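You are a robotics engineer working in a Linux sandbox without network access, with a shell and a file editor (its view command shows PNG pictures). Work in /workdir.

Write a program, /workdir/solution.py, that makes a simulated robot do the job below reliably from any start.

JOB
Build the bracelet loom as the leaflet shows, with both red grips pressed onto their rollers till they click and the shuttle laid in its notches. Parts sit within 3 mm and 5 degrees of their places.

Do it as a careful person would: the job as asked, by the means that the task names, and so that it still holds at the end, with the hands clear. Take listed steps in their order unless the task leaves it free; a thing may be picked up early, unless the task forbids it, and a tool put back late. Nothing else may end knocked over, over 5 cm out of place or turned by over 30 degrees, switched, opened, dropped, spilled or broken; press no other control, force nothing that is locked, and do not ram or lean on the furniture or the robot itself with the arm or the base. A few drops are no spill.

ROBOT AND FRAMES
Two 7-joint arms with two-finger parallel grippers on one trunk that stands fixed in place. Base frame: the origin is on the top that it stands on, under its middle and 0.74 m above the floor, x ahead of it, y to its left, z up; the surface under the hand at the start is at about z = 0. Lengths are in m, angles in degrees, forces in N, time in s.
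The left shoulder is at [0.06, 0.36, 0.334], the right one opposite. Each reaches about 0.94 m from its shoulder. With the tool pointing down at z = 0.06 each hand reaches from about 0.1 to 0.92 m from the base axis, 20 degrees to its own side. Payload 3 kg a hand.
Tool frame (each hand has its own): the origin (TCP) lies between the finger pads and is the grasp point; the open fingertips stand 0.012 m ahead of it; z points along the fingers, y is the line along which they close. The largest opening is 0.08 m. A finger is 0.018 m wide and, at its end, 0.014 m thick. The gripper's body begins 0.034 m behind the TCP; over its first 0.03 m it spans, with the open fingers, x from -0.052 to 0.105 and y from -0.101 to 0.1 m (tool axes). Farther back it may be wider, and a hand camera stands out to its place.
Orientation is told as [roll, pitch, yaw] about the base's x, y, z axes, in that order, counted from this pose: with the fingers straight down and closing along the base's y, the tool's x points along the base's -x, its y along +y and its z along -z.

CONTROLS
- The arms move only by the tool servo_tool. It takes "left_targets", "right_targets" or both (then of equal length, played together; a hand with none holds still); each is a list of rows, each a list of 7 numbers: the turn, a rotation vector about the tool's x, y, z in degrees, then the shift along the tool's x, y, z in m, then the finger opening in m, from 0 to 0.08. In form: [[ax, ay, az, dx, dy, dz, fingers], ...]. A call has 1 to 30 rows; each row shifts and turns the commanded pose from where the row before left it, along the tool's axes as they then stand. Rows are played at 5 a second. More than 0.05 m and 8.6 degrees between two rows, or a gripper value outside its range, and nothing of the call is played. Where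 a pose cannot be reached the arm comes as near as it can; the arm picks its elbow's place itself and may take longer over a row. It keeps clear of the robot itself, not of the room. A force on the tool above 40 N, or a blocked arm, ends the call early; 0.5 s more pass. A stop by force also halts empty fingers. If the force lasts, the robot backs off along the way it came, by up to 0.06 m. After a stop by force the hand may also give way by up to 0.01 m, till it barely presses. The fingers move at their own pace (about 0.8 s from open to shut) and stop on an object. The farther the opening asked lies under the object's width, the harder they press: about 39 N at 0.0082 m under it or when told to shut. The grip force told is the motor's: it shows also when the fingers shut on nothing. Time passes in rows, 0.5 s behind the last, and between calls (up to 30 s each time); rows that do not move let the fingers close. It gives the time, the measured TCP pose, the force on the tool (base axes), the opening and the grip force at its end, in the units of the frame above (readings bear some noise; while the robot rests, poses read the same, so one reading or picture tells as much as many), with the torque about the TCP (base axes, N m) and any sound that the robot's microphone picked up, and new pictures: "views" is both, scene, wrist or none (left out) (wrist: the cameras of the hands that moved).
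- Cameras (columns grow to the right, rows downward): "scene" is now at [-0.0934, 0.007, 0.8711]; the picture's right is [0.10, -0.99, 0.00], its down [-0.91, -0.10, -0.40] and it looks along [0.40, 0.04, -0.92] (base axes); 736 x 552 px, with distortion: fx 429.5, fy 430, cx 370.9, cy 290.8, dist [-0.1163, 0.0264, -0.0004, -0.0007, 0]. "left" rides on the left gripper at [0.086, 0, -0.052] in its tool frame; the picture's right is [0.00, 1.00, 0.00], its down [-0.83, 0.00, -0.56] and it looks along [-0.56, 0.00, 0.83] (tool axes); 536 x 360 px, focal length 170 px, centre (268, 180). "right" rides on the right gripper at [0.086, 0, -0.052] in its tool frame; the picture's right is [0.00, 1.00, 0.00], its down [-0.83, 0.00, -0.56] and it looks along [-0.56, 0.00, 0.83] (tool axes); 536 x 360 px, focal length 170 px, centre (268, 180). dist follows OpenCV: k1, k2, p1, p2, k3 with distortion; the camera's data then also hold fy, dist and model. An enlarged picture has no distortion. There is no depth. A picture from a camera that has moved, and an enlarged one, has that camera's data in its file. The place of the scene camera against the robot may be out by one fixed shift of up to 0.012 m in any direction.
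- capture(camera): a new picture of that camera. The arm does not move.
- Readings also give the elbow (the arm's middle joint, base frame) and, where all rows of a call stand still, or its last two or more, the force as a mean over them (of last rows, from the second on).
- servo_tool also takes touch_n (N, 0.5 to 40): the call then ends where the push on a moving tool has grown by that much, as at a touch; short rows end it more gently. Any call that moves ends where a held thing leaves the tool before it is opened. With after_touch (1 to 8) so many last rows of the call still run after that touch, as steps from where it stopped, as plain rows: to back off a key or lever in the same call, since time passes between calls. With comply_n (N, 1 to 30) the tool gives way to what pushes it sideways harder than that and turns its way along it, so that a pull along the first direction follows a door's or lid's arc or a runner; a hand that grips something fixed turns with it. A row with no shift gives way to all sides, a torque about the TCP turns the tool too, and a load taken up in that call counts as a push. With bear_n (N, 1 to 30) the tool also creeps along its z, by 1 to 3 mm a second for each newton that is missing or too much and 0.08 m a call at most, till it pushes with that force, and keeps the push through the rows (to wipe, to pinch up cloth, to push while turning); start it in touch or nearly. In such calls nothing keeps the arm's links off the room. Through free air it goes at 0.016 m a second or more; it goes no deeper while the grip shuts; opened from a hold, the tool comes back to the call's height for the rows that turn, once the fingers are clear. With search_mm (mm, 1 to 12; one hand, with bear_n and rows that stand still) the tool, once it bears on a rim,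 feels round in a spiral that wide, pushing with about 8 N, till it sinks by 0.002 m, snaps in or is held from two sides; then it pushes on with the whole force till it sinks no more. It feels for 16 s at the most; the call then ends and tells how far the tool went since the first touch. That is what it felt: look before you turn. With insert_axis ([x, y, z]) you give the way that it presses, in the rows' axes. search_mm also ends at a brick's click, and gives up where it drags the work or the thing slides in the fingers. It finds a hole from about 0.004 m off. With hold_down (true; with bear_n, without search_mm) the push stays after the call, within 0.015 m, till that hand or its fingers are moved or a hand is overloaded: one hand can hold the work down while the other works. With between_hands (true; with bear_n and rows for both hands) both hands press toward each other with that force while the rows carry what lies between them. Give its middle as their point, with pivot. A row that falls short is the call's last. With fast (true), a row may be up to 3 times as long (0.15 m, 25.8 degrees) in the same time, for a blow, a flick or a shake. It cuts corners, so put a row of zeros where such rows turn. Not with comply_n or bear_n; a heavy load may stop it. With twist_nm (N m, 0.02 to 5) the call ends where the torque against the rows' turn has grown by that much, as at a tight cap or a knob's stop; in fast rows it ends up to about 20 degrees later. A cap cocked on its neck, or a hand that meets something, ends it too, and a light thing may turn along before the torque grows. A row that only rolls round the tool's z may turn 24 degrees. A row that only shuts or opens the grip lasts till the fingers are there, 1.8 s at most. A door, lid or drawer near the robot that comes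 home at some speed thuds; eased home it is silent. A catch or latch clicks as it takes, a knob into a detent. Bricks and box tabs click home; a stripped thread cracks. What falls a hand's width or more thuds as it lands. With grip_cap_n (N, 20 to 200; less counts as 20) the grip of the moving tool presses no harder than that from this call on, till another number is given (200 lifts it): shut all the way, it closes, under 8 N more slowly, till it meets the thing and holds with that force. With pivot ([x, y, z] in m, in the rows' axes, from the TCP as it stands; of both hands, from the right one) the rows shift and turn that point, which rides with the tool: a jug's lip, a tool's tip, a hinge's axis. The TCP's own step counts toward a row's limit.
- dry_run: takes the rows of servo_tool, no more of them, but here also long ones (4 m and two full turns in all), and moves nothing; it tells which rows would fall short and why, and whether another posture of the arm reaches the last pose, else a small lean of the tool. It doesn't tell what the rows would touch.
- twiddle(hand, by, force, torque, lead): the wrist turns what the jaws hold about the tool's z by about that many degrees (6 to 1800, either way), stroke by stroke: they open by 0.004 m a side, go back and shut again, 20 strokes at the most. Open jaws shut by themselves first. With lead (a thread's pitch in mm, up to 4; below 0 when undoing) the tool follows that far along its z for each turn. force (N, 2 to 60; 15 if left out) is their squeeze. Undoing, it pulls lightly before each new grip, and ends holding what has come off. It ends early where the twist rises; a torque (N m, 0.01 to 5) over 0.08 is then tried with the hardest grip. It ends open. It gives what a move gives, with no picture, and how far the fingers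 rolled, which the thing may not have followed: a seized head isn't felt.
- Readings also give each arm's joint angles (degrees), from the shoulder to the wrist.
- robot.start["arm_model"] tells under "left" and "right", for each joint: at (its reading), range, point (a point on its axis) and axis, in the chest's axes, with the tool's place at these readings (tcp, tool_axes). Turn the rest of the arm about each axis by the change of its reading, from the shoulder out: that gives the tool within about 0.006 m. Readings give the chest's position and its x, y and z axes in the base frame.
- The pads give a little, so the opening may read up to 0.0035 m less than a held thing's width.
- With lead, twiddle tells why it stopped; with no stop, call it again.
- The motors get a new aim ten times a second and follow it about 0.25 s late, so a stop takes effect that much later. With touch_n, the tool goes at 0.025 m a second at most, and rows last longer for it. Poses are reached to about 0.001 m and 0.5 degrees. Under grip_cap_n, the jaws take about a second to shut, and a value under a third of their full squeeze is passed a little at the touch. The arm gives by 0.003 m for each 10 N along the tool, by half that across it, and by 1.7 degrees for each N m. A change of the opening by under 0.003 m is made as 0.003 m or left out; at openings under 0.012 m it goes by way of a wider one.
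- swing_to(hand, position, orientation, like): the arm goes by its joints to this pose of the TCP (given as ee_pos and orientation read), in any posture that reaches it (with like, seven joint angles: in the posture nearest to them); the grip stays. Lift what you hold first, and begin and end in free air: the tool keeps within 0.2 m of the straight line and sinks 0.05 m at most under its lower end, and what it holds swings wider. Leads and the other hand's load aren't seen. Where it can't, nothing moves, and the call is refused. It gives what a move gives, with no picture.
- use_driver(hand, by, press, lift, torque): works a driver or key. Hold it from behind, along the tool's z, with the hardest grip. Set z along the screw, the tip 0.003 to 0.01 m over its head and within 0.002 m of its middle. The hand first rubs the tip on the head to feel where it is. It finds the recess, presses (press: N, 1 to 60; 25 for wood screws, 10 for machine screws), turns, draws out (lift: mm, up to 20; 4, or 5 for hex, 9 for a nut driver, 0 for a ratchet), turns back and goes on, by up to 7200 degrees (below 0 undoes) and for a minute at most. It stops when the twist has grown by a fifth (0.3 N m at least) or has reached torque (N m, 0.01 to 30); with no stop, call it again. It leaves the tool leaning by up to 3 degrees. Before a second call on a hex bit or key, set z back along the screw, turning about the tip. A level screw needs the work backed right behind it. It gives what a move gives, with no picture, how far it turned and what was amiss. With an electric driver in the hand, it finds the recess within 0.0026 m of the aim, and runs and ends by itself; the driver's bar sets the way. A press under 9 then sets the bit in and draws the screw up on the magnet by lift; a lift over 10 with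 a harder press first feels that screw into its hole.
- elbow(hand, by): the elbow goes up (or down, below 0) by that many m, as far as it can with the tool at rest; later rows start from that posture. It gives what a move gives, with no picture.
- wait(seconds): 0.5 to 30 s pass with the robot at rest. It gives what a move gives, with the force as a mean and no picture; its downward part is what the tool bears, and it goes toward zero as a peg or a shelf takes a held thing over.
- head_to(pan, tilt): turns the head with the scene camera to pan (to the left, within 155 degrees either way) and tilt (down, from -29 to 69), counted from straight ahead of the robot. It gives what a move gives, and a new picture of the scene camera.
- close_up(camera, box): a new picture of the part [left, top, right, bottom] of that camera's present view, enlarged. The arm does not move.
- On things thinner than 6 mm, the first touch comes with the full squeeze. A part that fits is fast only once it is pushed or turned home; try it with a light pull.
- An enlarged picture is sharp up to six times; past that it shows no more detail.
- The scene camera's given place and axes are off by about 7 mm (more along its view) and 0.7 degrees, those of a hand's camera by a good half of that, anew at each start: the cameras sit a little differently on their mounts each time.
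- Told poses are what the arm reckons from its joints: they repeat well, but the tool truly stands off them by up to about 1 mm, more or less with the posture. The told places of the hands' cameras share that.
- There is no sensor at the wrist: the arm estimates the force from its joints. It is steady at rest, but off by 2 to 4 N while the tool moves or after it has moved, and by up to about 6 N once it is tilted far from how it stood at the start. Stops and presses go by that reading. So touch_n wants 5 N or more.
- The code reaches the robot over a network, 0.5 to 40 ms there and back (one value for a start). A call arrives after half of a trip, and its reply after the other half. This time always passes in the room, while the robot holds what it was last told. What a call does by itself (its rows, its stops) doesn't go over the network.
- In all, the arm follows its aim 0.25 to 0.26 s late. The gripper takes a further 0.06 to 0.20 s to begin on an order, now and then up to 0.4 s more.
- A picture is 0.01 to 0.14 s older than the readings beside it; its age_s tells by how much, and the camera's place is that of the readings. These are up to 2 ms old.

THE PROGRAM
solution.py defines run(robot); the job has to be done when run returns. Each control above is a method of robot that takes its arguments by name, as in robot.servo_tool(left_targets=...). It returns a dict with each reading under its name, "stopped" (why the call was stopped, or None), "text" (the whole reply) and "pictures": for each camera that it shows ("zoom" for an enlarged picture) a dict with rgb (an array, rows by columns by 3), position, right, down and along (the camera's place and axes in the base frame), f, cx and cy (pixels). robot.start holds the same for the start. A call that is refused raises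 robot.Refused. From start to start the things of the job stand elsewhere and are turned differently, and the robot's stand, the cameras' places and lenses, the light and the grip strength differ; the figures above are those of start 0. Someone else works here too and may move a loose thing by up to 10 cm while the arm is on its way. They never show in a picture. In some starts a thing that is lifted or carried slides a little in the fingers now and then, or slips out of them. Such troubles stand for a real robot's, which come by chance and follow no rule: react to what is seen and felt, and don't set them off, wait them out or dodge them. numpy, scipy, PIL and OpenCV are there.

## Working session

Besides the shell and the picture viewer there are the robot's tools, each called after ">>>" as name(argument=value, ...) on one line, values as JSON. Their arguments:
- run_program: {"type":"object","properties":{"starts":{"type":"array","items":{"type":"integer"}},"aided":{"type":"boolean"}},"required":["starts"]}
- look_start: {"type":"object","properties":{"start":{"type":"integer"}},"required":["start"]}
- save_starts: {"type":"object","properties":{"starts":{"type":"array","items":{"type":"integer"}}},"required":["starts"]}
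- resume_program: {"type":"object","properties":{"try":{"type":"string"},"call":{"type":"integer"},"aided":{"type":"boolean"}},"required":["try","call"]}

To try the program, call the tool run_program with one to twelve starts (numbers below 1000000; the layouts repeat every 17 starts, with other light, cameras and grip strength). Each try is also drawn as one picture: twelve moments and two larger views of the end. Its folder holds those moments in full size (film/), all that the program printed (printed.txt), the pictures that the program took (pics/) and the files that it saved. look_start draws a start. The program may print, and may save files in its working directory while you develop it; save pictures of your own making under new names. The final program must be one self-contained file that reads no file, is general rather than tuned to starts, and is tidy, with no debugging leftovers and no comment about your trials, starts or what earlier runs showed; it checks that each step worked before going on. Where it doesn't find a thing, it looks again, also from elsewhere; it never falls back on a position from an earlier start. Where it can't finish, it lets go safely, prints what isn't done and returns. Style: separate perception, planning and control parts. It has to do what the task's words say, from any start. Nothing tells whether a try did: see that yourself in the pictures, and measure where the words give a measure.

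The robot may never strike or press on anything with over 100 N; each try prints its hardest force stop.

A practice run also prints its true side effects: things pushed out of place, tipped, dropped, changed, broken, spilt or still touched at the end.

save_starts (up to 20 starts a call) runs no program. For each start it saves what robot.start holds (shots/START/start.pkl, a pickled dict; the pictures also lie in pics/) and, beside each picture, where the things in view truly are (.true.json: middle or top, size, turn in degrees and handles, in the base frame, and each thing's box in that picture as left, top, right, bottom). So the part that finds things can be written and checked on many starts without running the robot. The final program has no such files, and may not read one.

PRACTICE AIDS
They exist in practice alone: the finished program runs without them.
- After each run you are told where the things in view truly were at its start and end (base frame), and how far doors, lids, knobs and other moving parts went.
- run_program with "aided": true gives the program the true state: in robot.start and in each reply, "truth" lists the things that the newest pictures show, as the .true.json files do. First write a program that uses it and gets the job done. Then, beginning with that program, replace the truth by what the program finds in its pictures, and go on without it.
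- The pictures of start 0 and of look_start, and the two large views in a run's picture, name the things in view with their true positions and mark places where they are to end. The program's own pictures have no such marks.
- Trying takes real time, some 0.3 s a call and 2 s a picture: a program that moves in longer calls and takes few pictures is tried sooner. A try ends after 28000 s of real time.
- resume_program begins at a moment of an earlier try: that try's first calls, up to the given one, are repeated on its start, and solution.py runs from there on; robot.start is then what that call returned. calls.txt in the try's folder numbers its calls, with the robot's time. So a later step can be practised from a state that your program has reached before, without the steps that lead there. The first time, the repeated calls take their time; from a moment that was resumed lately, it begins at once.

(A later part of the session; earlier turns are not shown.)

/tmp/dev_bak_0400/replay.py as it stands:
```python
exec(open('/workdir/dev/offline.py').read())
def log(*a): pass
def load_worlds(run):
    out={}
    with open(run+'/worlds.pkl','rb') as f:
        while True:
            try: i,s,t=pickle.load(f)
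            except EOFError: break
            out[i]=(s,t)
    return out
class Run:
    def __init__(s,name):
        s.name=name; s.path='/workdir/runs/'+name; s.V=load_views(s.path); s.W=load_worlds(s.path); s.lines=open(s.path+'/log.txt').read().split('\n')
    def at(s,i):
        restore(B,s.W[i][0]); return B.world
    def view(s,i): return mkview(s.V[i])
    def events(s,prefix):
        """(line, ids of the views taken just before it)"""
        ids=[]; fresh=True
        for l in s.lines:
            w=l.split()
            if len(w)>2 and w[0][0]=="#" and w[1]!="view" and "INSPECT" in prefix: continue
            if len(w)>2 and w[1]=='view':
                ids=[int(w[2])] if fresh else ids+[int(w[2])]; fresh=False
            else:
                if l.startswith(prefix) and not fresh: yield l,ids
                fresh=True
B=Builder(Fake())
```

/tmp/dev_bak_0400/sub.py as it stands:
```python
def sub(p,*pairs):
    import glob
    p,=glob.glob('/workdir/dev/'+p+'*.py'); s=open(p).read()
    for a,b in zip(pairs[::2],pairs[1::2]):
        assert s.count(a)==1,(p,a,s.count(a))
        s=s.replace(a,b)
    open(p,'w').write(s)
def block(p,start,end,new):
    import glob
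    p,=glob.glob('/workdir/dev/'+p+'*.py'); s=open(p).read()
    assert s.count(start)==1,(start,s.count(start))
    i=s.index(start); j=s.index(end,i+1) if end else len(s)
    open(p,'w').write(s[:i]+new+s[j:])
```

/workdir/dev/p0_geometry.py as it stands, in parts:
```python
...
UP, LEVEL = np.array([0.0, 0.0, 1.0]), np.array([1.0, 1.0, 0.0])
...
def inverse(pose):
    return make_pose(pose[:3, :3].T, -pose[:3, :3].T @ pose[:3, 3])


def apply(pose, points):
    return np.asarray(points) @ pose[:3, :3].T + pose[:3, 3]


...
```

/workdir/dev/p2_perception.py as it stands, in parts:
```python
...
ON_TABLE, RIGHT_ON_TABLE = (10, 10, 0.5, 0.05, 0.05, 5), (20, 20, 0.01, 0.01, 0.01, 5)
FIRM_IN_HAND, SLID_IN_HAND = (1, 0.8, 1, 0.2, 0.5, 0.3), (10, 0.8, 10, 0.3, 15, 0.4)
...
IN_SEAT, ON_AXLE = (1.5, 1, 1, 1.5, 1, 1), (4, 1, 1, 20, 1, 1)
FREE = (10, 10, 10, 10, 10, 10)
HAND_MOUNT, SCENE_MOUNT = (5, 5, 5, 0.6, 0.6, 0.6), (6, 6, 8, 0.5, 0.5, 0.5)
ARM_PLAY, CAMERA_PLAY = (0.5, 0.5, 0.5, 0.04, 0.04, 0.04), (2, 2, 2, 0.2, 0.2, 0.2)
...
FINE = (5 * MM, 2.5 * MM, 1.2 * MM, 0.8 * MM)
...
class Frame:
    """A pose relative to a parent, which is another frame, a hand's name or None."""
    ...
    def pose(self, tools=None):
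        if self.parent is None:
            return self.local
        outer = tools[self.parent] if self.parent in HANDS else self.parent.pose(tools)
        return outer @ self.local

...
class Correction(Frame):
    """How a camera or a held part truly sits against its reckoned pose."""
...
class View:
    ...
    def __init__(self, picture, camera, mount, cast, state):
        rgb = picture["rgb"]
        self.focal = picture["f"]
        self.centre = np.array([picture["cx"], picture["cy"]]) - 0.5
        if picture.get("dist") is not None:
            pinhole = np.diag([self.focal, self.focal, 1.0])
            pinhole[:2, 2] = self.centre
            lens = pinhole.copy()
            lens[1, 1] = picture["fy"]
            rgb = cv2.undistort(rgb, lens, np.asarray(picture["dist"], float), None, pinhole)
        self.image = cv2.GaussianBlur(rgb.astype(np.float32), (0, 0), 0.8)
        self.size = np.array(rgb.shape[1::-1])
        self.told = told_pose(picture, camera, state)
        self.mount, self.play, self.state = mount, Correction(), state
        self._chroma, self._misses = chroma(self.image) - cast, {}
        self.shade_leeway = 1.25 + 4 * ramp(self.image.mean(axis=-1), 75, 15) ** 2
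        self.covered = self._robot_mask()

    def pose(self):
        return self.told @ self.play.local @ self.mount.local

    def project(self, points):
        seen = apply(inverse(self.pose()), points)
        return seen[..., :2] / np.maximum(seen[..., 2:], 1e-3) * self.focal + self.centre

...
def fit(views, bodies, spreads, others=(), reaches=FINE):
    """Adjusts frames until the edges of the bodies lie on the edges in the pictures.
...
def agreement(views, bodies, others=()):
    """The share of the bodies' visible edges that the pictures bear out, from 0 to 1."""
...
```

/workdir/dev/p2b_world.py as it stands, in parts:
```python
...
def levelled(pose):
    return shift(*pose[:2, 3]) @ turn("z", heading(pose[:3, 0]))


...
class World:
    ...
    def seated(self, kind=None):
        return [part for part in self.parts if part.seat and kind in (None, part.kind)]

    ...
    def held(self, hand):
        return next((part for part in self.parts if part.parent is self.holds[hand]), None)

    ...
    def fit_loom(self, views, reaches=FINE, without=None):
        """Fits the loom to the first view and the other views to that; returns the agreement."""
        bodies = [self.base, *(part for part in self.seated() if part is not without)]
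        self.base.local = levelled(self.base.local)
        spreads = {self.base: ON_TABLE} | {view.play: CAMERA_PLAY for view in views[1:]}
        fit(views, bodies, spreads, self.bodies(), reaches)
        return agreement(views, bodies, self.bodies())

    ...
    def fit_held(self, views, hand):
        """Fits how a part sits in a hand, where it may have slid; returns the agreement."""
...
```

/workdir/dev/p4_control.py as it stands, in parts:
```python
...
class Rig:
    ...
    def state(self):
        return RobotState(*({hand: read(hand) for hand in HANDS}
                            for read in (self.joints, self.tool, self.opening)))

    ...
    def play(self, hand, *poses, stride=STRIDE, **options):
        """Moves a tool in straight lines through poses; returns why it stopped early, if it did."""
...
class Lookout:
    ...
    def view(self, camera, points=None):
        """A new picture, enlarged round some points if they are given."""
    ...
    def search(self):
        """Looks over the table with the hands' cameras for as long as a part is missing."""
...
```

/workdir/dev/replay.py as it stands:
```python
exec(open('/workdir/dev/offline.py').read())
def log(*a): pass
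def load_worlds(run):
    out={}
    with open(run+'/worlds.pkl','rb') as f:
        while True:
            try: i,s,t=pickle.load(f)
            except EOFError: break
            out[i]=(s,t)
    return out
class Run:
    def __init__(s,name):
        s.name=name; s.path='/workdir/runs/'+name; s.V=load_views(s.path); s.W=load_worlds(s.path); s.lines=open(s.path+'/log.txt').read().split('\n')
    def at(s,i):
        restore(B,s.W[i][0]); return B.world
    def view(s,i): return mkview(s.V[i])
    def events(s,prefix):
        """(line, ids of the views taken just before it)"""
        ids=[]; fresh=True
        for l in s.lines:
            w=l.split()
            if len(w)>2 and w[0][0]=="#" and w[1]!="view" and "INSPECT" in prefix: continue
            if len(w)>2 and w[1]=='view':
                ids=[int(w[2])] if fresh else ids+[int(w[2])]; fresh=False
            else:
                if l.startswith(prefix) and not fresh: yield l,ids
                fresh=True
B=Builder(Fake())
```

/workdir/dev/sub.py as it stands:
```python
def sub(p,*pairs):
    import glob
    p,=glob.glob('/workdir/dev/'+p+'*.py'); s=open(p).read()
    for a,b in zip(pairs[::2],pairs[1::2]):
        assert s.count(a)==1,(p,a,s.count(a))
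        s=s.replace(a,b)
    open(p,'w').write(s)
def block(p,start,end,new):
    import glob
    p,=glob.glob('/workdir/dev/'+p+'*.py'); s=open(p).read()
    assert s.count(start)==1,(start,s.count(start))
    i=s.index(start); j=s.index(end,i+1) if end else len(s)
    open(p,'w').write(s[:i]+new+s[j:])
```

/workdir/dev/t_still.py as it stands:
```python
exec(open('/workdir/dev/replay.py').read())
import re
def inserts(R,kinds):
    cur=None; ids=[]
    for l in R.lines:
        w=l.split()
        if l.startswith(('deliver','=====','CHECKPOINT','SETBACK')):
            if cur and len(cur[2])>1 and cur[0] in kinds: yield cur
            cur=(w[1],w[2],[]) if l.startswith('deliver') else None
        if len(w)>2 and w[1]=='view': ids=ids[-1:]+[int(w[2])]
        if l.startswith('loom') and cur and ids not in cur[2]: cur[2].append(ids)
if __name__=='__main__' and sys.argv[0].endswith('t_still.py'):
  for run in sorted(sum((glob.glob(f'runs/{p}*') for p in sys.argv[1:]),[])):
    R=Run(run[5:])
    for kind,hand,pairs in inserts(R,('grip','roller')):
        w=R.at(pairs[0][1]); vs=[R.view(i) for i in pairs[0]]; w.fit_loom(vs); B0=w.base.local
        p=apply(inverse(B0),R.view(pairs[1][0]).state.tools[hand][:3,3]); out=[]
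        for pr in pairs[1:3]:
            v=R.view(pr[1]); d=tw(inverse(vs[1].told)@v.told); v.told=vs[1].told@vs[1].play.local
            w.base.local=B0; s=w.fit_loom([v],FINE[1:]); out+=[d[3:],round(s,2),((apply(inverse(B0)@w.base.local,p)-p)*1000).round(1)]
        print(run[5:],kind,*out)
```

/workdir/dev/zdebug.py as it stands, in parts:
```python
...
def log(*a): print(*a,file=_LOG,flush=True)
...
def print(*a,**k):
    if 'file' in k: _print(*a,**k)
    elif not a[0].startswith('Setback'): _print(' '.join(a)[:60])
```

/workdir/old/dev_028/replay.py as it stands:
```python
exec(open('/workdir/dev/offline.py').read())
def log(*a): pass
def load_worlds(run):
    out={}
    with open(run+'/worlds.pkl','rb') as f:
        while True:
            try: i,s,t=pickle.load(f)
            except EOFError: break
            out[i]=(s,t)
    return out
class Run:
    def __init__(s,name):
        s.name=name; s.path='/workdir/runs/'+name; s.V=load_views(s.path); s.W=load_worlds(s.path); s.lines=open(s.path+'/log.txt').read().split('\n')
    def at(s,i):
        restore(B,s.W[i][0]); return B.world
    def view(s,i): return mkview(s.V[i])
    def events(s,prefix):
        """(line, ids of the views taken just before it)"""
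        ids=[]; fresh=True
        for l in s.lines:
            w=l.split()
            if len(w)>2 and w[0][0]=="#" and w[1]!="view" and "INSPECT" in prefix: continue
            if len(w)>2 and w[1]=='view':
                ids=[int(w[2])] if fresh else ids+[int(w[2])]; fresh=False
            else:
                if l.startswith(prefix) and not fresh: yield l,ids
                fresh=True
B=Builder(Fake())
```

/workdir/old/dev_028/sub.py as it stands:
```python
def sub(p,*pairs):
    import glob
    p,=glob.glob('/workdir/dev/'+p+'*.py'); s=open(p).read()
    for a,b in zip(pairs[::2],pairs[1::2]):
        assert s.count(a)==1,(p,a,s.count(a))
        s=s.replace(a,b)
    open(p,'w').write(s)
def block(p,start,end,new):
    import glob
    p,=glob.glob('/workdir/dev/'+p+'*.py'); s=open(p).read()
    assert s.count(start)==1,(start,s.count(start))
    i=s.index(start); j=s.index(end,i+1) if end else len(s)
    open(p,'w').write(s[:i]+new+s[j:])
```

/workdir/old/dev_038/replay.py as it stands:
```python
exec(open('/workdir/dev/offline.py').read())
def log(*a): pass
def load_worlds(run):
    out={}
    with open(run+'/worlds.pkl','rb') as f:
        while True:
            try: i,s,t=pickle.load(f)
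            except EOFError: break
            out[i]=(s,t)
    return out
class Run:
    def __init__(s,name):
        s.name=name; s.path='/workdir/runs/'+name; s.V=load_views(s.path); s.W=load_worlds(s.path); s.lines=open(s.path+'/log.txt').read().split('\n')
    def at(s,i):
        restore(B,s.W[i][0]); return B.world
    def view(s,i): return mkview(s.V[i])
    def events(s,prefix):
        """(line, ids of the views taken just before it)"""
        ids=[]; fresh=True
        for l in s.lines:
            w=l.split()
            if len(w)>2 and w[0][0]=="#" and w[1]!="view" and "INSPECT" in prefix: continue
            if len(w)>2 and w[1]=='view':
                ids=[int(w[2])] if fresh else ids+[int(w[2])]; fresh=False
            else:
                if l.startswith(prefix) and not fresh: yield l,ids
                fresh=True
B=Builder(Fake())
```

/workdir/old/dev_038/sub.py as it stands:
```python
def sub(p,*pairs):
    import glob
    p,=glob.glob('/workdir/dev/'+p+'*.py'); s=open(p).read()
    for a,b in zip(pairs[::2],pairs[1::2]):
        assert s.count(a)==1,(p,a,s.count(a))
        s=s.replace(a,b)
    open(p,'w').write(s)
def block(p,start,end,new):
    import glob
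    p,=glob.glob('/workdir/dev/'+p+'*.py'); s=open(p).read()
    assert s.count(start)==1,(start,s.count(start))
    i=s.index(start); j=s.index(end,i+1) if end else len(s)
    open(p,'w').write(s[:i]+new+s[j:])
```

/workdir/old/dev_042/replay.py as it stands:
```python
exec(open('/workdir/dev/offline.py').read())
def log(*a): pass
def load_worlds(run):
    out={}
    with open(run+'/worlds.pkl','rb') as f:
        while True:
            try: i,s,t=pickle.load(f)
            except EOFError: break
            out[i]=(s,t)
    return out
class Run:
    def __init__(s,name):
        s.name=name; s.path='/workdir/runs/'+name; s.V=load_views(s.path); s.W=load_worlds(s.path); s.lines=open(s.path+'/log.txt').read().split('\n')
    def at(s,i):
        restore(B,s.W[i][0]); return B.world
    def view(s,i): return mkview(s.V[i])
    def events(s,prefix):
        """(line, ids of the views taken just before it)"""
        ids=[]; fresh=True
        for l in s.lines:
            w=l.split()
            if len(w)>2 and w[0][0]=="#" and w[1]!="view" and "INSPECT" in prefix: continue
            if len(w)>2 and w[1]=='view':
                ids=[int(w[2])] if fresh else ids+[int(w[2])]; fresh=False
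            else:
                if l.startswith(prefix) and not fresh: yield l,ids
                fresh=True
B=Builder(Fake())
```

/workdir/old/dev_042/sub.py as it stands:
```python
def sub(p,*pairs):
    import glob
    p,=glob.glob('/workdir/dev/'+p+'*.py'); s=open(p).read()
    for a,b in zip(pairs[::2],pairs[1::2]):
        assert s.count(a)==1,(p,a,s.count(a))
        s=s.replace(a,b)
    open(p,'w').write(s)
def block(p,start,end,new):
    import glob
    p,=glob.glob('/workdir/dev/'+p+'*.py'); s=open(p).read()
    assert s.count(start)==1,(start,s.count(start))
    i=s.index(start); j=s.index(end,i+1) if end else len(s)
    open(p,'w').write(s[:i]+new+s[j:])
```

```bash
cd /workdir; grep -n "CAMERA_PLAY\|measure_loom\|fit_loom" dev/p*.py; python - <<'E'
exec(open('dev/sub.py').read())
sub('p2_','''        self.mount, self.play, self.state = mount, Correction(), state
''','''        self.mount, self.state = mount, state
        self.play, self.play_spread = Correction(), CAMERA_PLAY
''','''    def project(self, points):
        seen''','''    def inherit_play(self, earlier):
        """Keeps the play that was fitted for an earlier view from the same place."""
        self.play, self.play_spread = Frame(earlier.play.local), FIXED

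    def project(self, points):
        seen''','FREE = (10, 10, 10, 10, 10, 10)','FREE, FIXED = (10,) * 6, (0.001,) * 6')
sub('p2b','{view.play: CAMERA_PLAY for view in views[1:]}','{view.play: view.play_spread for view in views[1:]}')
E
cat > dev/t_poise.py <<'E'
exec(open('/workdir/dev/t_still.py').read())
kinds=sys.argv[1].split(',')
for run in sorted(sum((glob.glob(f'runs/{p}*') for p in sys.argv[2:]),[])):
    R=Run(run[5:]); n=0
    for kind,hand,pairs in inserts(R,kinds):
        n+=1
        if n>4 and kind=='grip': break
        res=[]
        for new in (0,1):
            w=R.at(pairs[0][1]); part=w.held(hand); first=None; out=[]; sc=[]
            for k,pr in enumerate(pairs[:4 if kind=='grip' else 3]):
                vs=[R.view(i) for i in pr]
                if new and first: vs[1].inherit_play(first[1])
                first=first or vs
                s=w.fit_loom(vs)
                if k<3: h=w.fit_held(vs,hand)
                tool=R.view(pairs[1][0]).state.tools
                P=inverse(w.base.local)@part.pose(tool)
                out.append(P[:3,3]*1000); sc.append(round(s,2)); sc.append(round(h,2))
            res.append((np.array(out),sc))
        pickle.dump((run,kind,pairs,res),open('/tmp/poise_%s.pkl'%os.environ.get('TAG','a'),'ab'))
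        print(run[5:],kind,pairs[0][0],*[' | '+' '.join(str((o[k]-o[0]).round(1)) for k in range(1,len(o)))+' %.2f %.2f'%(np.mean(sc[2::2]),np.mean(sc[3::2])) for o,sc in res],flush=True)
E
rm -f /tmp/poise_*.pkl; (OMP_NUM_THREADS=1 TAG=a python dev/t_poise.py grip 041 042 > /tmp/pa.txt &  OMP_NUM_THREADS=1 TAG=b python dev/t_poise.py grip 043 044 037_start37 037_start43 > /tmp/pb.txt; wait); cat /tmp/pa.txt /tmp/pb.txt | sed -E 's/ +/ /g; s/_start/_/; s/ grip//; s/\[ /[/g; s/ \]/]/g'
```

```text
dev/p2_perception.py:26:ARM_PLAY, CAMERA_PLAY = (0.5, 0.5, 0.5, 0.04, 0.04, 0.04), (2, 2, 2, 0.2, 0.2, 0.2)
dev/p2b_world.py:158:    def fit_loom(self, views, reaches=FINE, without=None):
dev/p2b_world.py:162:        spreads = {self.base: ON_TABLE} | {view.play: CAMERA_PLAY for view in views[1:]}
dev/p2b_world.py:194:        self.fit_loom(views, without=part)
dev/p4_control.py:321:            return world.fit_loom([view], reaches), world.base.local, view
dev/p4_control.py:438:    def measure_loom(self, cameras, points=None):
dev/p4_control.py:444:            trials.append((world.fit_loom(views, reaches) - handicap, world.base.local))
dev/p4_control.py:600:            if not self.eyes.measure_hold(hand, self.eyes.measure_loom(cameras, points)):
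dev/p4_control.py:650:            self.eyes.measure_loom(cameras, around)
dev/p4_control.py:680:        views = self.eyes.measure_loom(cameras, padded(part.shape, part.pose(), 0.03))
dev/p4_control.py:693:                self.eyes.measure_loom([hand, OTHER[hand]], roller)
dev/p4_control.py:736:            self.eyes.measure_loom([hand])
041_102 137 | [0. 0.5 0.3] [-0.2 0.6 0.4] [-0.1 0.1 0.3] 0.83 0.79 | [-0.2 0.6 0.3] [-0.4 0.7 0.4] [-0.3 0.5 0.3] 0.83 0.78
041_102 174 | [0.7 3. -1.2] [1.7 3.9 -1.2] [0.8 0.9 -1.3] 0.64 0.88 | [-0.2 1.6 -0.7] [0.2 1.8 -0.4] [0.3 0.2 -0.2] 0.63 0.87
041_103 102 | [-0.4 -0.3 -0.3] [-0.8 -0.3 -0.7] [-0.9 0.2 -0.4] 0.90 0.61 | [-0.1 -0.4 -0.1] [-0.6 -0.4 -0.5] [-0.7 -0.5 -0.5] 0.89 0.60
041_103 129 | [0.1 -0. -0.1] [0.2 -0.2 -0.1] [0.3 -0.1 -0.2] 0.86 0.84 | [0.1 0. -0.1] [0.2 -0.2 -0.1] [0.3 -0.1 -0.1] 0.86 0.84
041_104 96 | [-0.1 -0.1 -0.1] [0. -0.1 -0.2] [-0.1 0.1 -0.2] 0.88 0.83 | [0.1 -0.1 -0.1] [0.1 -0.2 -0.2] [0.1 -0.1 -0.3] 0.88 0.79
041_104 117 | [-0.8 0.9 -0.5] [-1. 0.9 -0.4] [-0.4 -2. -1.4] 0.85 0.81 | [-0.2 -1.1 -0.4] [0. 1. 0.1] [-0.4 1. -0.5] 0.83 0.79
041_105 96 | [-0.2 0.1 0.6] [-0.2 -0. 0.5] [-0.1 -0.4 0.6] 0.93 0.83 | [0.7 0.1 0.6] [0.4 -0.1 0.5] [0.3 -0.2 0.6] 0.88 0.84
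041_105 117 | [-1.5 0.5 -0.4] [-0.3 0.1 -0.3] [-0.2 1.2 0.2] 0.87 0.75 | [-0. 0.3 0.1] [-0.3 0.1 -0.1] [-0.4 -0.2 -0.2] 0.78 0.73
041_106 120 | [0.1 -0.2 -0.8] [-0.6 -0.2 -0.7] [-0.8 0.3 -0.4] 0.79 0.82 | [-0.4 -0. -1.1] [-0.6 -0.1 -1.4] [-0.3 0.2 -1.] 0.84 0.70
041_106 147 | [-0.3 -2.2 0.2] [-0.6 -1.4 0.1] [-0.2 0.7 -0.7] 0.67 0.80 | [-0.2 -1.6 0.2] [-0.3 -0.9 0.] [-0.2 0.7 -0.4] 0.64 0.83
041_107 96 | [0. -0.1 0.3] [0.3 0. 0.1] [-0.5 0. 0.5] 0.92 0.77 | [0.1 -0.1 0.4] [0.3 -0.1 0.2] [-0.4 -0. 0.3] 0.92 0.78
041_107 117 | [1.1 -0. -0.5] [1. 0.2 -0.5] [2. -3.1 -0.4] 0.86 0.74 | [0.6 0.2 -0.5] [1. 0.2 -0.8] [1.7 -2.5 -0.5] 0.88 0.77
041_107 128 | [0.9 0. 0.1] [0.6 0.1 0.1] [1.1 0.2 0.7] 0.84 0.74 | [0.9 0.1 -0.5] [-0.5 0.6 0.3] [0.1 0.3 -0.1] 0.84 0.75
041_108 99 | [0.3 0.1 -0.] [0.4 0.1 0.1] [0.2 0.2 0.] 0.81 0.68 | [0.2 -0.1 0.1] [0.3 0. 0.1] [0.1 -0.1 0.1] 0.82 0.69
041_108 128 | [-0.1 -0.3 -0.7] [0.5 0.4 0.7] [0.3 0.8 0.7] 0.78 0.79 | [0.2 0.1 0.1] [0.5 0.4 0.7] [0.7 -0. 0.5] 0.77 0.80
041_109 98 | [0.3 -0.6 0.3] [0.1 0.1 0.6] [-0.1 1. 0.7] 0.84 0.75 | [0.7 -2.1 0.2] [1.7 -0.4 0.7] [0. -0.4 -0.3] 0.78 0.72
041_109 125 | [-0.7 -0.2 0.6] [-2.6 -3.6 0.1] [-2.1 -3. 0.1] 0.63 0.72 | [-0.4 -0.2 0.3] [-0.5 0.1 0.2] [-1.5 -2. -0.] 0.69 0.76
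042_110 117 | [0.4 0.2 0.4] [0.2 0.1 0.7] [-0.1 -0.7 0.3] 0.86 0.76 | [0.3 -0.1 0.1] [0.4 -0.2 0.3] [0.1 -0.2 0.3] 0.83 0.76
042_110 138 | [0.5 -0.2 -0.1] [0.5 -0.2 -0.3] [0.2 -0.3 -0.4] 0.88 0.86 | [0.6 -0. -0.] [0.5 -0.2 -0.3] [0.3 -0.3 -0.2] 0.88 0.86
042_111 99 | [-0.6 0.1 -0.3] [-0.9 0.4 -0.4] [-0.8 -0. -0.3] 0.93 0.81 | [-0. -2.1 0.5] [-0. 0.5 0.6] [-0.1 0.4 -0.2] 0.86 0.70
042_112 99 | [0.6 -0.9 0.7] [0.5 -0.9 0.9] [0.1 -0.6 0.7] 0.94 0.80 | [0.7 -1. 0.7] [0.6 -0.9 0.7] [0.4 -1.1 0.6] 0.92 0.81
042_112 126 | [0.4 -0.3 0.] [0.5 -0.2 0.1] [0.2 -0.6 0.2] 0.95 0.86 | [-0.2 -0.4 -0.4] [0.2 -0.2 -0.1] [-0.1 -0.1 -0.1] 0.94 0.89
042_113 96 | [0.1 -0. -0.2] [0.2 -0.1 -0.2] [0.5 0.2 -0.2] 0.86 0.82 | [-0. -0. -0.2] [0.1 -0.1 -0.1] [0.1 -0.1 -0.3] 0.86 0.82
042_113 117 | [0.6 0.2 -1.] [0.1 -0.1 -0.7] [0.5 0.6 -0.8] 0.81 0.69 | [0.3 0.5 -0.2] [-0. 0.2 -0.2] [-0.2 0.2 -0.6] 0.80 0.78
042_114 122 | [-0. -0.5 0.1] [-0.2 -0.5 0.1] [0.1 -0.8 -0.2] 0.85 0.90 | [0.3 -0.7 -0.4] [0. -0.6 -0.2] [0.1 -0.7 -0.3] 0.86 0.91
042_114 143 | [-0.2 -0.1 -0.2] [-0. 0.2 -0.4] [-0.1 0.2 -0.5] 0.85 0.83 | [-0.3 -0.1 -0.2] [0.1 -0. -0.4] [-0. -0.1 -0.3] 0.85 0.82
042_115 102 | [0.4 0.4 0.4] [0.2 0.3 0.2] [0.3 0.2 0.4] 0.83 0.85 | [-0.4 0.2 0.6] [-0.7 0.1 0.7] [-0.6 0.1 0.6] 0.78 0.71
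042_115 129 | [0.3 0.4 -0.9] [1.1 0.3 -0.6] [1.2 0.4 -1.3] 0.83 0.80 | [0.7 -0.2 0.2] [1. -0.2 0.4] [0.8 -0.1 -0.1] 0.74 0.67
042_115 146 | [-0.8 0.2 0.5] [-0.9 0.3 0.2] [-1.1 0.2 0.4] 0.81 0.80 | [-0.7 0.1 0.4] [-1. 0.2 0.2] [-1.2 0.2 0.2] 0.81 0.79
042_116 108 | [-0.1 -0.3 -0.2] [-0.2 -0.1 0.] [-0.3 0.9 -0.] 0.81 0.69 | [-0.3 -0.2 -0.2] [-0.3 -0.1 -0.3] [-0.1 0. -0.1] 0.80 0.79
042_116 135 | [0.1 -0.5 -0.1] [0. -1.1 -0.4] [0.4 -0.9 -0.2] 0.90 0.65 | [0. -0.6 -0.] [0. -1.2 -0.4] [0.3 -0.9 -0.2] 0.90 0.65
042_117 107 | [0.2 0.4 -0.5] [0.2 0.6 0.9] [0.8 -1.1 -0.6] 0.83 0.80 | [-0.1 0.8 -0.1] [0.2 0.7 1.1] [0.3 0.6 -0.3] 0.80 0.79
042_117 126 | [0. 0.3 0.2] [-0.2 -0. 0.3] [-0.1 -1.5 0.2] 0.83 0.86 | [-0.1 0.6 0.] [-0.1 0.3 0.] [0.1 0.2 -0.] 0.80 0.84
042_118 108 | [-0.1 -0.3 0.1] [-0.1 -0.1 0.6] [-0.3 0.1 0.8] 0.87 0.83 | [-0. -0.1 0.2] [-0.1 -0.1 0.5] [-0.3 0. 0.5] 0.87 0.82
042_118 129 | [-0.1 -0.2 0.3] [-0.3 -0. 0.5] [-1. -2.7 -0.6] 0.82 0.90 | [0.1 -0.1 0.5] [-0. 0.1 0.4] [-0.1 -0.2 -0.2] 0.84 0.80
037_37 114 | [0.1 0.5 0.3] [0.4 0.5 0.4] [0.9 -2.1 -0.4] 0.82 0.78 | [0.1 0.4 0.2] [0.4 0.4 0.4] [0.4 0.3 0.4] 0.81 0.79
037_37 150 | [-1.9 -3.4 0.] [-0.3 -3.1 -0.] [-0.7 -6.5 -1.5] 0.68 0.74 | [0. -0.1 -0.] [0.4 -0.1 -0.4] [0.4 -0.7 -0.2] 0.80 0.81
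037_43 166 | [-1.6 -3.2 2.5] [-0.8 0.1 -0.3] [-0.3 1.6 -1.] 0.59 0.73 | [-0.7 -1.4 0.8] [-0.5 0.3 0.3] [-0.1 0.7 -0.] 0.57 0.74
043_111 105 | [0.3 -1.3 0.2] [0.4 -1.3 0.7] [-0.5 -4.2 0.2] 0.69 0.79 | [-0.2 -0.1 -0.] [-0.2 0.3 -0.] [0.1 0. -0.3] 0.58 0.84
043_111 117 | [-0.2 -1. 0.2] [0.6 -1. 0.1] [0.8 -2.3 -0.] 0.66 0.68 | [0. 0.7 -0.] [0.4 0.5 0.1] [1.4 2.5 -0.2] 0.62 0.81
043_111 138 | [-0.3 0.2 0.3] [-0.3 0.1 0.4] [-0.1 -3.4 -0.2] 0.94 0.84 | [0.1 0.2 0.3] [0.1 0.2 0.4] [-0.1 0.1 0.3] 0.92 0.83
043_114 119 | [-0.1 -0.4 0.5] [-0.1 -0.3 0.3] [0.1 -0.2 0.4] 0.88 0.86 | [0.5 -0.7 -0.5] [0.4 -0.6 -0.4] [0.3 -0.4 -0.] 0.89 0.88
043_114 140 | [0.1 -0.5 -0.7] [0.1 -0.4 -0.9] [-0. -0.4 -1.2] 0.82 0.87 | [-0.1 -0.1 -0.7] [0.1 -0.1 -0.7] [0. -0.2 -0.8] 0.82 0.78
043_117 96 | [0.7 -0.4 -1.1] [0.4 -0.3 -0.7] [0.6 -1. -0.6] 0.85 0.76 | [0.7 -0.1 -1.2] [0.4 -0. -1.1] [0.1 0. -0.8] 0.77 0.78
043_117 117 | [0.3 0.4 -0.1] [0.2 0.2 -0.3] [-0.5 -2.9 -0.4] 0.78 0.84 | [0.1 0.4 -0.2] [0. 0.2 -0.4] [-0.4 -0. -0.1] 0.77 0.81
044_119 105 | [0.7 0. -0.6] [0.5 0.1 -0.7] [0.3 -0.3 -0.2] 0.92 0.84 | [0.2 0. -0.5] [0.5 0.1 -0.9] [0.5 0. -0.7] 0.90 0.84
044_119 126 | [-0.1 -0.2 -0.] [-1.1 -0.1 -0.9] [-1.3 0.3 -0.6] 0.84 0.68 | [-0. -0. -0.1] [-1.1 -0. -1.] [-1.3 -0.3 -0.9] 0.82 0.67
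044_120 108 | [-0.4 -0.2 -0.5] [-0.5 -0.1 -0.5] [-0.5 -0.3 -0.4] 0.92 0.68 | [-0.4 -0.3 -0.6] [-0.5 -0.1 -0.6] [-0.4 -0.1 -0.4] 0.92 0.69
044_120 135 | [0.3 0.1 0.] [0.4 -0. 0.2] [0.3 -0. 0.2] 0.84 0.87 | [0.2 0.3 -0.1] [0.2 0.1 0.1] [0.1 0.2 0.1] 0.81 0.88
044_121 96 | [-0.1 -0.5 -0.2] [0. -0.1 -0.4] [-0.2 -0.1 -0.1] 0.90 0.83 | [-0.2 -0.1 -0.5] [-0. -0.1 -0.4] [-0.2 -0.1 -0.2] 0.89 0.82
044_121 117 | [-0.5 2.6 -0.2] [-0.6 2.7 0.] [-2.4 -0. -0.9] 0.85 0.86 | [0.2 0.6 0.2] [-0.8 2.6 -0.3] [-1. 2.5 -0.3] 0.86 0.74
044_122 96 | [0.1 0.3 0.9] [0.3 0.4 0.8] [0.1 1. 1.3] 0.93 0.83 | [0.5 0.1 0.5] [1. 0.2 0.8] [1.1 0.4 0.9] 0.85 0.79
044_122 117 | [0.3 0.1 0.5] [-0.2 0.2 0.1] [-0.7 3.6 1.] 0.87 0.70 | [0.5 0.1 0.9] [0.5 0.2 0.8] [0.7 -0. 0.8] 0.76 0.70
044_123 145 | [-0.1 -9.2 0.1] 0.81 0.57 | [-0. 0.3 0.6] 0.83 0.77
044_123 155 | [0.1 -8.8 0.4] 0.81 0.60 | [0.8 1.3 -0.1] 0.77 0.77
044_123 160 | [-1.3 8.9 -0.] 0.51 0.67 | [1. 0.9 -0.3] 0.42 0.78
044_123 167 | [0.1 -9.8 -0.2] 0.80 0.58 | [0.2 0.3 0.3] 0.82 0.80
044_124 96 | [-0.1 -0.3 -0.3] [0.3 -0.2 0.1] [0. -0.2 0.2] 0.89 0.80 | [-0.1 -0.2 -0.5] [0.4 -0.2 0.] [-0. -0.1 0.1] 0.88 0.82
044_124 117 | [1.1 -0.4 -0.5] [1.2 -0.3 -0.3] [2.5 -4.4 -0.1] 0.87 0.80 | [0.7 -0.2 -0.7] [1.1 -0.3 -0.6] [2.4 -3.9 -0.4] 0.89 0.77
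044_125 115 | [0.1 0. -0.] [0.1 -0.9 -0.1] [0.1 -1. 0.3] 0.78 0.60 | [0.1 0.9 -0.] [0.1 -0.3 -0.1] [0. -0.4 0.2] 0.76 0.62
044_125 136 | [0.5 0.4 1.] [0.2 0.5 0.9] [-0.7 -2.1 -0.3] 0.88 0.87 | [-0.2 0.1 -0.4] [-0.6 0.1 -0.6] [-0.7 0.1 -1.6] 0.83 0.86
044_126 98 | [0.4 -1.9 0.6] [0.2 0.3 0.6] [0.3 0.8 0.9] 0.82 0.77 | [0.5 -2. 0.3] [0.3 0.2 0.3] [0.5 0.1 0.3] 0.81 0.75
044_126 125 | [-1.8 -3.9 0.1] [-1.5 -4. -0.3] [-1.3 -3. -0.1] 0.63 0.65 | [0.2 -0. -0.] [0.3 -0.1 -0.3] [0.1 -0.9 -0.3] 0.73 0.77
044_127 104 | [-0. -0.4 0.3] [-0.2 -0.2 0.5] [0.2 -1. 0.3] 0.85 0.87 | [0. -0.4 0.2] [0.2 -0.2 0.2] [0.4 -0.5 0.4] 0.82 0.86
044_127 125 | [0.1 -0. 0.2] [0.4 -0.2 0.2] [0.5 -0.2 0.2] 0.93 0.86 | [0.1 0. 0.2] [0.3 -0.1 0.3] [0.4 -0.3 0.3] 0.93 0.87
```

```bash
cd /workdir; cat > dev/t_poise.py <<'E'
exec(open('/workdir/dev/t_still.py').read())
kinds=sys.argv[1].split(',')
def joint(w,vs,hand,plays,reaches=FINE):
    bodies=[w.base,*w.seated()]; w.base.local=levelled(w.base.local)
    sp={w.base:ON_TABLE,w.holds[hand]:FIRM_IN_HAND}|plays
    fit(vs,bodies+[w.held(hand)],sp,w.bodies(),reaches)
    return agreement(vs[-2:],bodies,w.bodies())
for run in sorted(sum((glob.glob(f'runs/{p}*') for p in sys.argv[2:]),[])):
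    R=Run(run[5:]); n=0
    for kind,hand,pairs in inserts(R,kinds):
        n+=1
        if n>4 and kind=='grip': break
        res={}; tool=R.view(pairs[1][0]).state.tools
        g=[]
        for pr in pairs[:3]:
            t=R.view(pr[0]).state.tools[hand]; T=R.W[pr[1]][1]
            near=lambda name,p: min((np.array(x['centre']) for x in T if name in x['name']),key=lambda c:np.linalg.norm(c-p),default=np.zeros(3))
            g.append(apply(tool[hand]@inverse(t),near('grip',t[:3,3])))
            if len(g)==1: r=near('warp roller',tool[hand][:3,3])
        for var in os.environ.get('VARS','0123'):
            w=R.at(pairs[0][1]); part=w.held(hand); first=None; out=[]; sc=[]
            true=(np.mean(g,axis=0)-r*LEVEL)@w.base.local[:3,:3]*1000
            for k,pr in enumerate(pairs[:4 if kind=='grip' else 3]):
                vs=[R.view(i) for i in pr]
                if var in '13' and first: vs[1].inherit_play(first[1])
                if var in '01': s=w.fit_loom(vs)
                elif var=='4' and first:
                    vs[1].play=first[1].play; s=joint(w,first+vs,hand,{vs[1].play:CAMERA_PLAY},FINE)
                else: s=joint(w,vs,hand,{vs[1].play:vs[1].play_spread})
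                first=first or vs
                if k<3: h=w.fit_held(vs,hand)
                P=inverse(w.base.local)@part.pose(tool)
                out.append(P[:3,3]*1000); sc.append((s,h))
            res[var]=(np.array(out),np.array(sc),true)
        pickle.dump((run,kind,pairs,res),open('/tmp/poise_%s.pkl'%os.environ.get('TAG','a'),'ab'))
E
cat > dev/t_poise_sum.py <<'E'
import pickle,glob,numpy as np
np.set_printoptions(suppress=True,precision=2,linewidth=200)
D=[]
for f in glob.glob('/tmp/poise_*.pkl'):
    f=open(f,'rb')
    while 1:
        try: D.append(pickle.load(f))
        except EOFError: break
for var in D[0][3]:
    E=[];S=[];J=[];N=[];A=[]
    for run,kind,pairs,res in D:
        o,sc,t=res[var]; k=min(2,len(o)-1)
        e=np.c_[o[:,0]-np.sign(o[:,0])*105-t[0],o[:,1]-t[1],o[:,2]-t[2]]
        if abs(e[0,0])>8: continue
        E.append([e[0],e[k],(e[0]+e[1]+e[k])/3,e[-1]]); S.append(sc[k]); J.append(o[k]-o[0]); N.append(f'{run[5:8]}_{run[14:]}:{pairs[0][0]}')
    E=np.array(E); E[...,1]-=np.median(E[:,1,1])
    print('var',var,len(E),'score',np.mean(S,axis=0),'jump',np.sqrt(np.mean(np.square(J),axis=0)))
    for i,n in enumerate(('hover','last','mean','after')):
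        r=np.hypot(E[:,i,0],E[:,i,2]); print('  ',n,'rms',np.sqrt(np.mean(E[:,i]**2,axis=0)),'maxy %.1f'%abs(E[:,i,1]).max(),*[f'{N[j]}={r[j]:.1f}' for j in np.argsort(-r)[:4]])
E
rm -f /tmp/poise_*.pkl; export VARS=01234; time (OMP_NUM_THREADS=1 TAG=a python dev/t_poise.py grip 041 042 > /tmp/pa.txt &  OMP_NUM_THREADS=1 TAG=b python dev/t_poise.py grip 043 044 037_start37 037_start43 > /tmp/pb.txt; wait); python dev/t_poise_sum.py
```

```text
var 0 65 score [0.82 0.77] jump [0.65 2.51 0.49]
   hover rms [0.85 1.59 0.4 ] maxy 10.8 044_123:160=4.3 041_104:117=1.7 042_115:102=1.7 041_107:128=1.6
   last rms [0.86 2.46 0.49] maxy 10.7 044_123:160=3.0 044_126:125=2.5 044_124:117=2.0 041_102:174=2.0
   mean rms [0.81 1.87 0.39] maxy 7.4 044_123:160=3.4 044_126:125=2.1 041_107:128=1.9 044_124:117=1.6
   after rms [1.06 2.83 0.54] maxy 10.7 044_124:117=3.2 044_123:160=3.0 041_107:117=2.6 044_121:117=2.6
var 1 65 score [0.8  0.78] jump [0.53 0.57 0.5 ]
   hover rms [0.85 1.6  0.4 ] maxy 10.8 044_123:160=4.3 041_104:117=1.7 042_115:102=1.7 041_107:128=1.6
   last rms [1.03 1.5  0.53] maxy 9.9 044_123:160=5.3 042_115:102=2.6 044_124:117=2.1 041_107:117=1.9
   mean rms [0.94 1.53 0.41] maxy 10.2 044_123:160=5.0 042_115:102=2.2 041_107:128=1.7 041_104:117=1.6
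   after rms [1.11 1.66 0.48] maxy 9.9 044_123:160=5.3 044_124:117=3.2 042_115:102=2.4 041_107:117=2.3
var 2 65 score [0.82 0.81] jump [0.61 1.08 0.49]
   hover rms [0.82 1.59 0.38] maxy 10.7 044_123:160=4.1 042_115:102=1.7 041_107:128=1.5 041_104:117=1.5
   last rms [0.88 1.57 0.47] maxy 8.7 044_123:160=3.7 044_126:125=2.3 041_107:128=1.8 041_102:174=1.7
   mean rms [0.8  1.47 0.36] maxy 9.4 044_123:160=3.8 041_107:128=1.8 042_115:102=1.5 044_126:125=1.4
   after rms [0.98 1.84 0.49] maxy 8.7 044_123:160=3.7 044_124:117=2.5 044_126:125=2.4 041_107:117=2.1
var 3 65 score [0.81 0.79] jump [0.48 0.61 0.52]
   hover rms [0.82 1.6  0.38] maxy 10.8 044_123:160=4.1 042_115:102=1.7 041_107:128=1.5 041_104:117=1.5
   last rms [0.93 1.56 0.52] maxy 10.1 044_123:160=5.0 044_124:117=2.0 042_115:102=1.9 041_106:120=1.8
   mean rms [0.87 1.56 0.41] maxy 10.4 044_123:160=4.7 041_107:128=1.8 042_115:102=1.7 044_124:117=1.5
   after rms [1.03 1.74 0.46] maxy 10.1 044_123:160=5.0 044_124:117=2.7 041_107:117=2.4 042_115:102=1.6
var 4 65 score [0.81 0.81] jump [0.29 0.48 0.4 ]
   hover rms [0.82 1.61 0.38] maxy 10.8 044_123:160=4.1 042_115:102=1.7 041_107:128=1.5 041_104:117=1.5
   last rms [0.88 1.46 0.42] maxy 10.0 044_123:160=4.7 041_107:128=1.6 042_115:102=1.6 044_123:145=1.5
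   mean rms [0.85 1.5  0.35] maxy 10.3 044_123:160=4.5 041_107:128=1.6 042_115:102=1.6 044_123:145=1.4
   after rms [0.88 1.45 0.34] maxy 10.0 044_123:160=4.7 042_115:102=1.7 041_107:128=1.6 044_123:145=1.5
real	8m28.759s
user	14m57.001s
sys	0m0.798s
```

```bash
cd /workdir; rm -f /tmp/poise_*.pkl; export VARS=03; K=side,roller,comb,heddle,shuttle; time (OMP_NUM_THREADS=1 TAG=a python dev/t_poise.py $K 044_start11 044_start12[0-3] > /tmp/pa.txt &  OMP_NUM_THREADS=1 TAG=b python dev/t_poise.py $K 044_start12[4-7] > /tmp/pb.txt; wait); python - <<'E'
import pickle,glob,numpy as np
np.set_printoptions(suppress=True,precision=2,linewidth=200)
D=[]
for f in glob.glob('/tmp/poise_*.pkl'):
    f=open(f,'rb')
    while 1:
        try: D.append(pickle.load(f))
        except EOFError: break
for kind in 'side roller comb heddle shuttle'.split():
    X=[d for d in D if d[1]==kind]
    rms=lambda a: np.sqrt(np.mean(np.square(a),axis=0))
    d=np.array([x[3]['3'][0][-1]-x[3]['0'][0][-1] for x in X])
    print(kind,len(X),'diff',rms(d),abs(d).max(axis=0),*[(rms([x[3][v][0][-1]-x[3][v][0][0] for x in X]),np.mean([x[3][v][1][-1] for x in X],axis=0)) for v in '03'])
E
```

```text
side 18 diff [0.23 0.29 0.48] [0.62 0.67 1.63] (array([0.42, 0.3 , 0.42]), array([0.88, 0.93])) (array([0.25, 0.26, 0.29]), array([0.87, 0.93]))
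roller 19 diff [0.1  0.13 0.11] [0.29 0.28 0.32] (array([0.19, 0.24, 0.81]), array([0.89, 0.88])) (array([0.16, 0.25, 0.84]), array([0.88, 0.87]))
comb 17 diff [0.15 0.21 0.18] [0.36 0.58 0.51] (array([0.2 , 0.26, 0.53]), array([0.86, 0.9 ])) (array([0.12, 0.26, 0.55]), array([0.86, 0.91]))
heddle 8 diff [0.07 0.08 0.09] [0.13 0.15 0.14] (array([0.15, 0.19, 0.09]), array([0.87, 0.96])) (array([0.1 , 0.22, 0.11]), array([0.87, 0.96]))
shuttle 11 diff [0.11 0.16 0.07] [0.26 0.43 0.13] (array([0.4 , 0.33, 0.39]), array([0.83, 0.75])) (array([0.38, 0.21, 0.4 ]), array([0.83, 0.75]))
real	3m11.880s
user	5m58.446s
sys	0m0.527s
```

```bash
cd /workdir; python - <<'E'
import pickle,glob,numpy as np,re
np.set_printoptions(suppress=True,precision=2,linewidth=200)
D=[]
for f in glob.glob('/tmp/poise_*.pkl'):
    f=open(f,'rb')
    while 1:
        try: D.append(pickle.load(f))
        except EOFError: break
for kind in 'side roller comb heddle shuttle'.split():
    F=[]
    for run,k,pairs,res in D:
        if k!=kind or len(pairs)<3: continue
        s=open(run+'/log.txt').read(); s=s[s.index(f'view {pairs[2][1]} '):][:2500]; m=re.search(r'felt ([-\d.]+)',s)
        if m: F.append((float(m[1]),float(m[1])+res['3'][0][2][2]-res['0'][0][2][2]))
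    F=np.array(F); print(kind,F.mean(0),F.std(0),np.sort(F[:,0])[-3:],np.sort(F[:,1])[-3:],F.min(0))
E
```

```text
side [-0.06 -0.15] [0.43 0.26] [0.21 0.45 1.13] [0.08 0.37 0.39] [-0.86 -0.54]
roller [0.22 0.23] [0.71 0.78] [0.36 0.44 3.1 ] [0.37 0.43 3.33] [-0.42 -0.51]
comb [0.81 0.75] [2.49 2.48] [ 0.5   3.12 10.3 ] [ 0.27  3.16 10.17] [-0.39 -0.45]
heddle [-0.04 -0.1 ] [0.12 0.11] [-0.03  0.05  0.21] [-0.1   0.07  0.07] [-0.21 -0.27]
shuttle [1.55 1.57] [1.36 1.35] [1.36 4.15 4.26] [1.35 4.09 4.32] [0.28 0.29]
```

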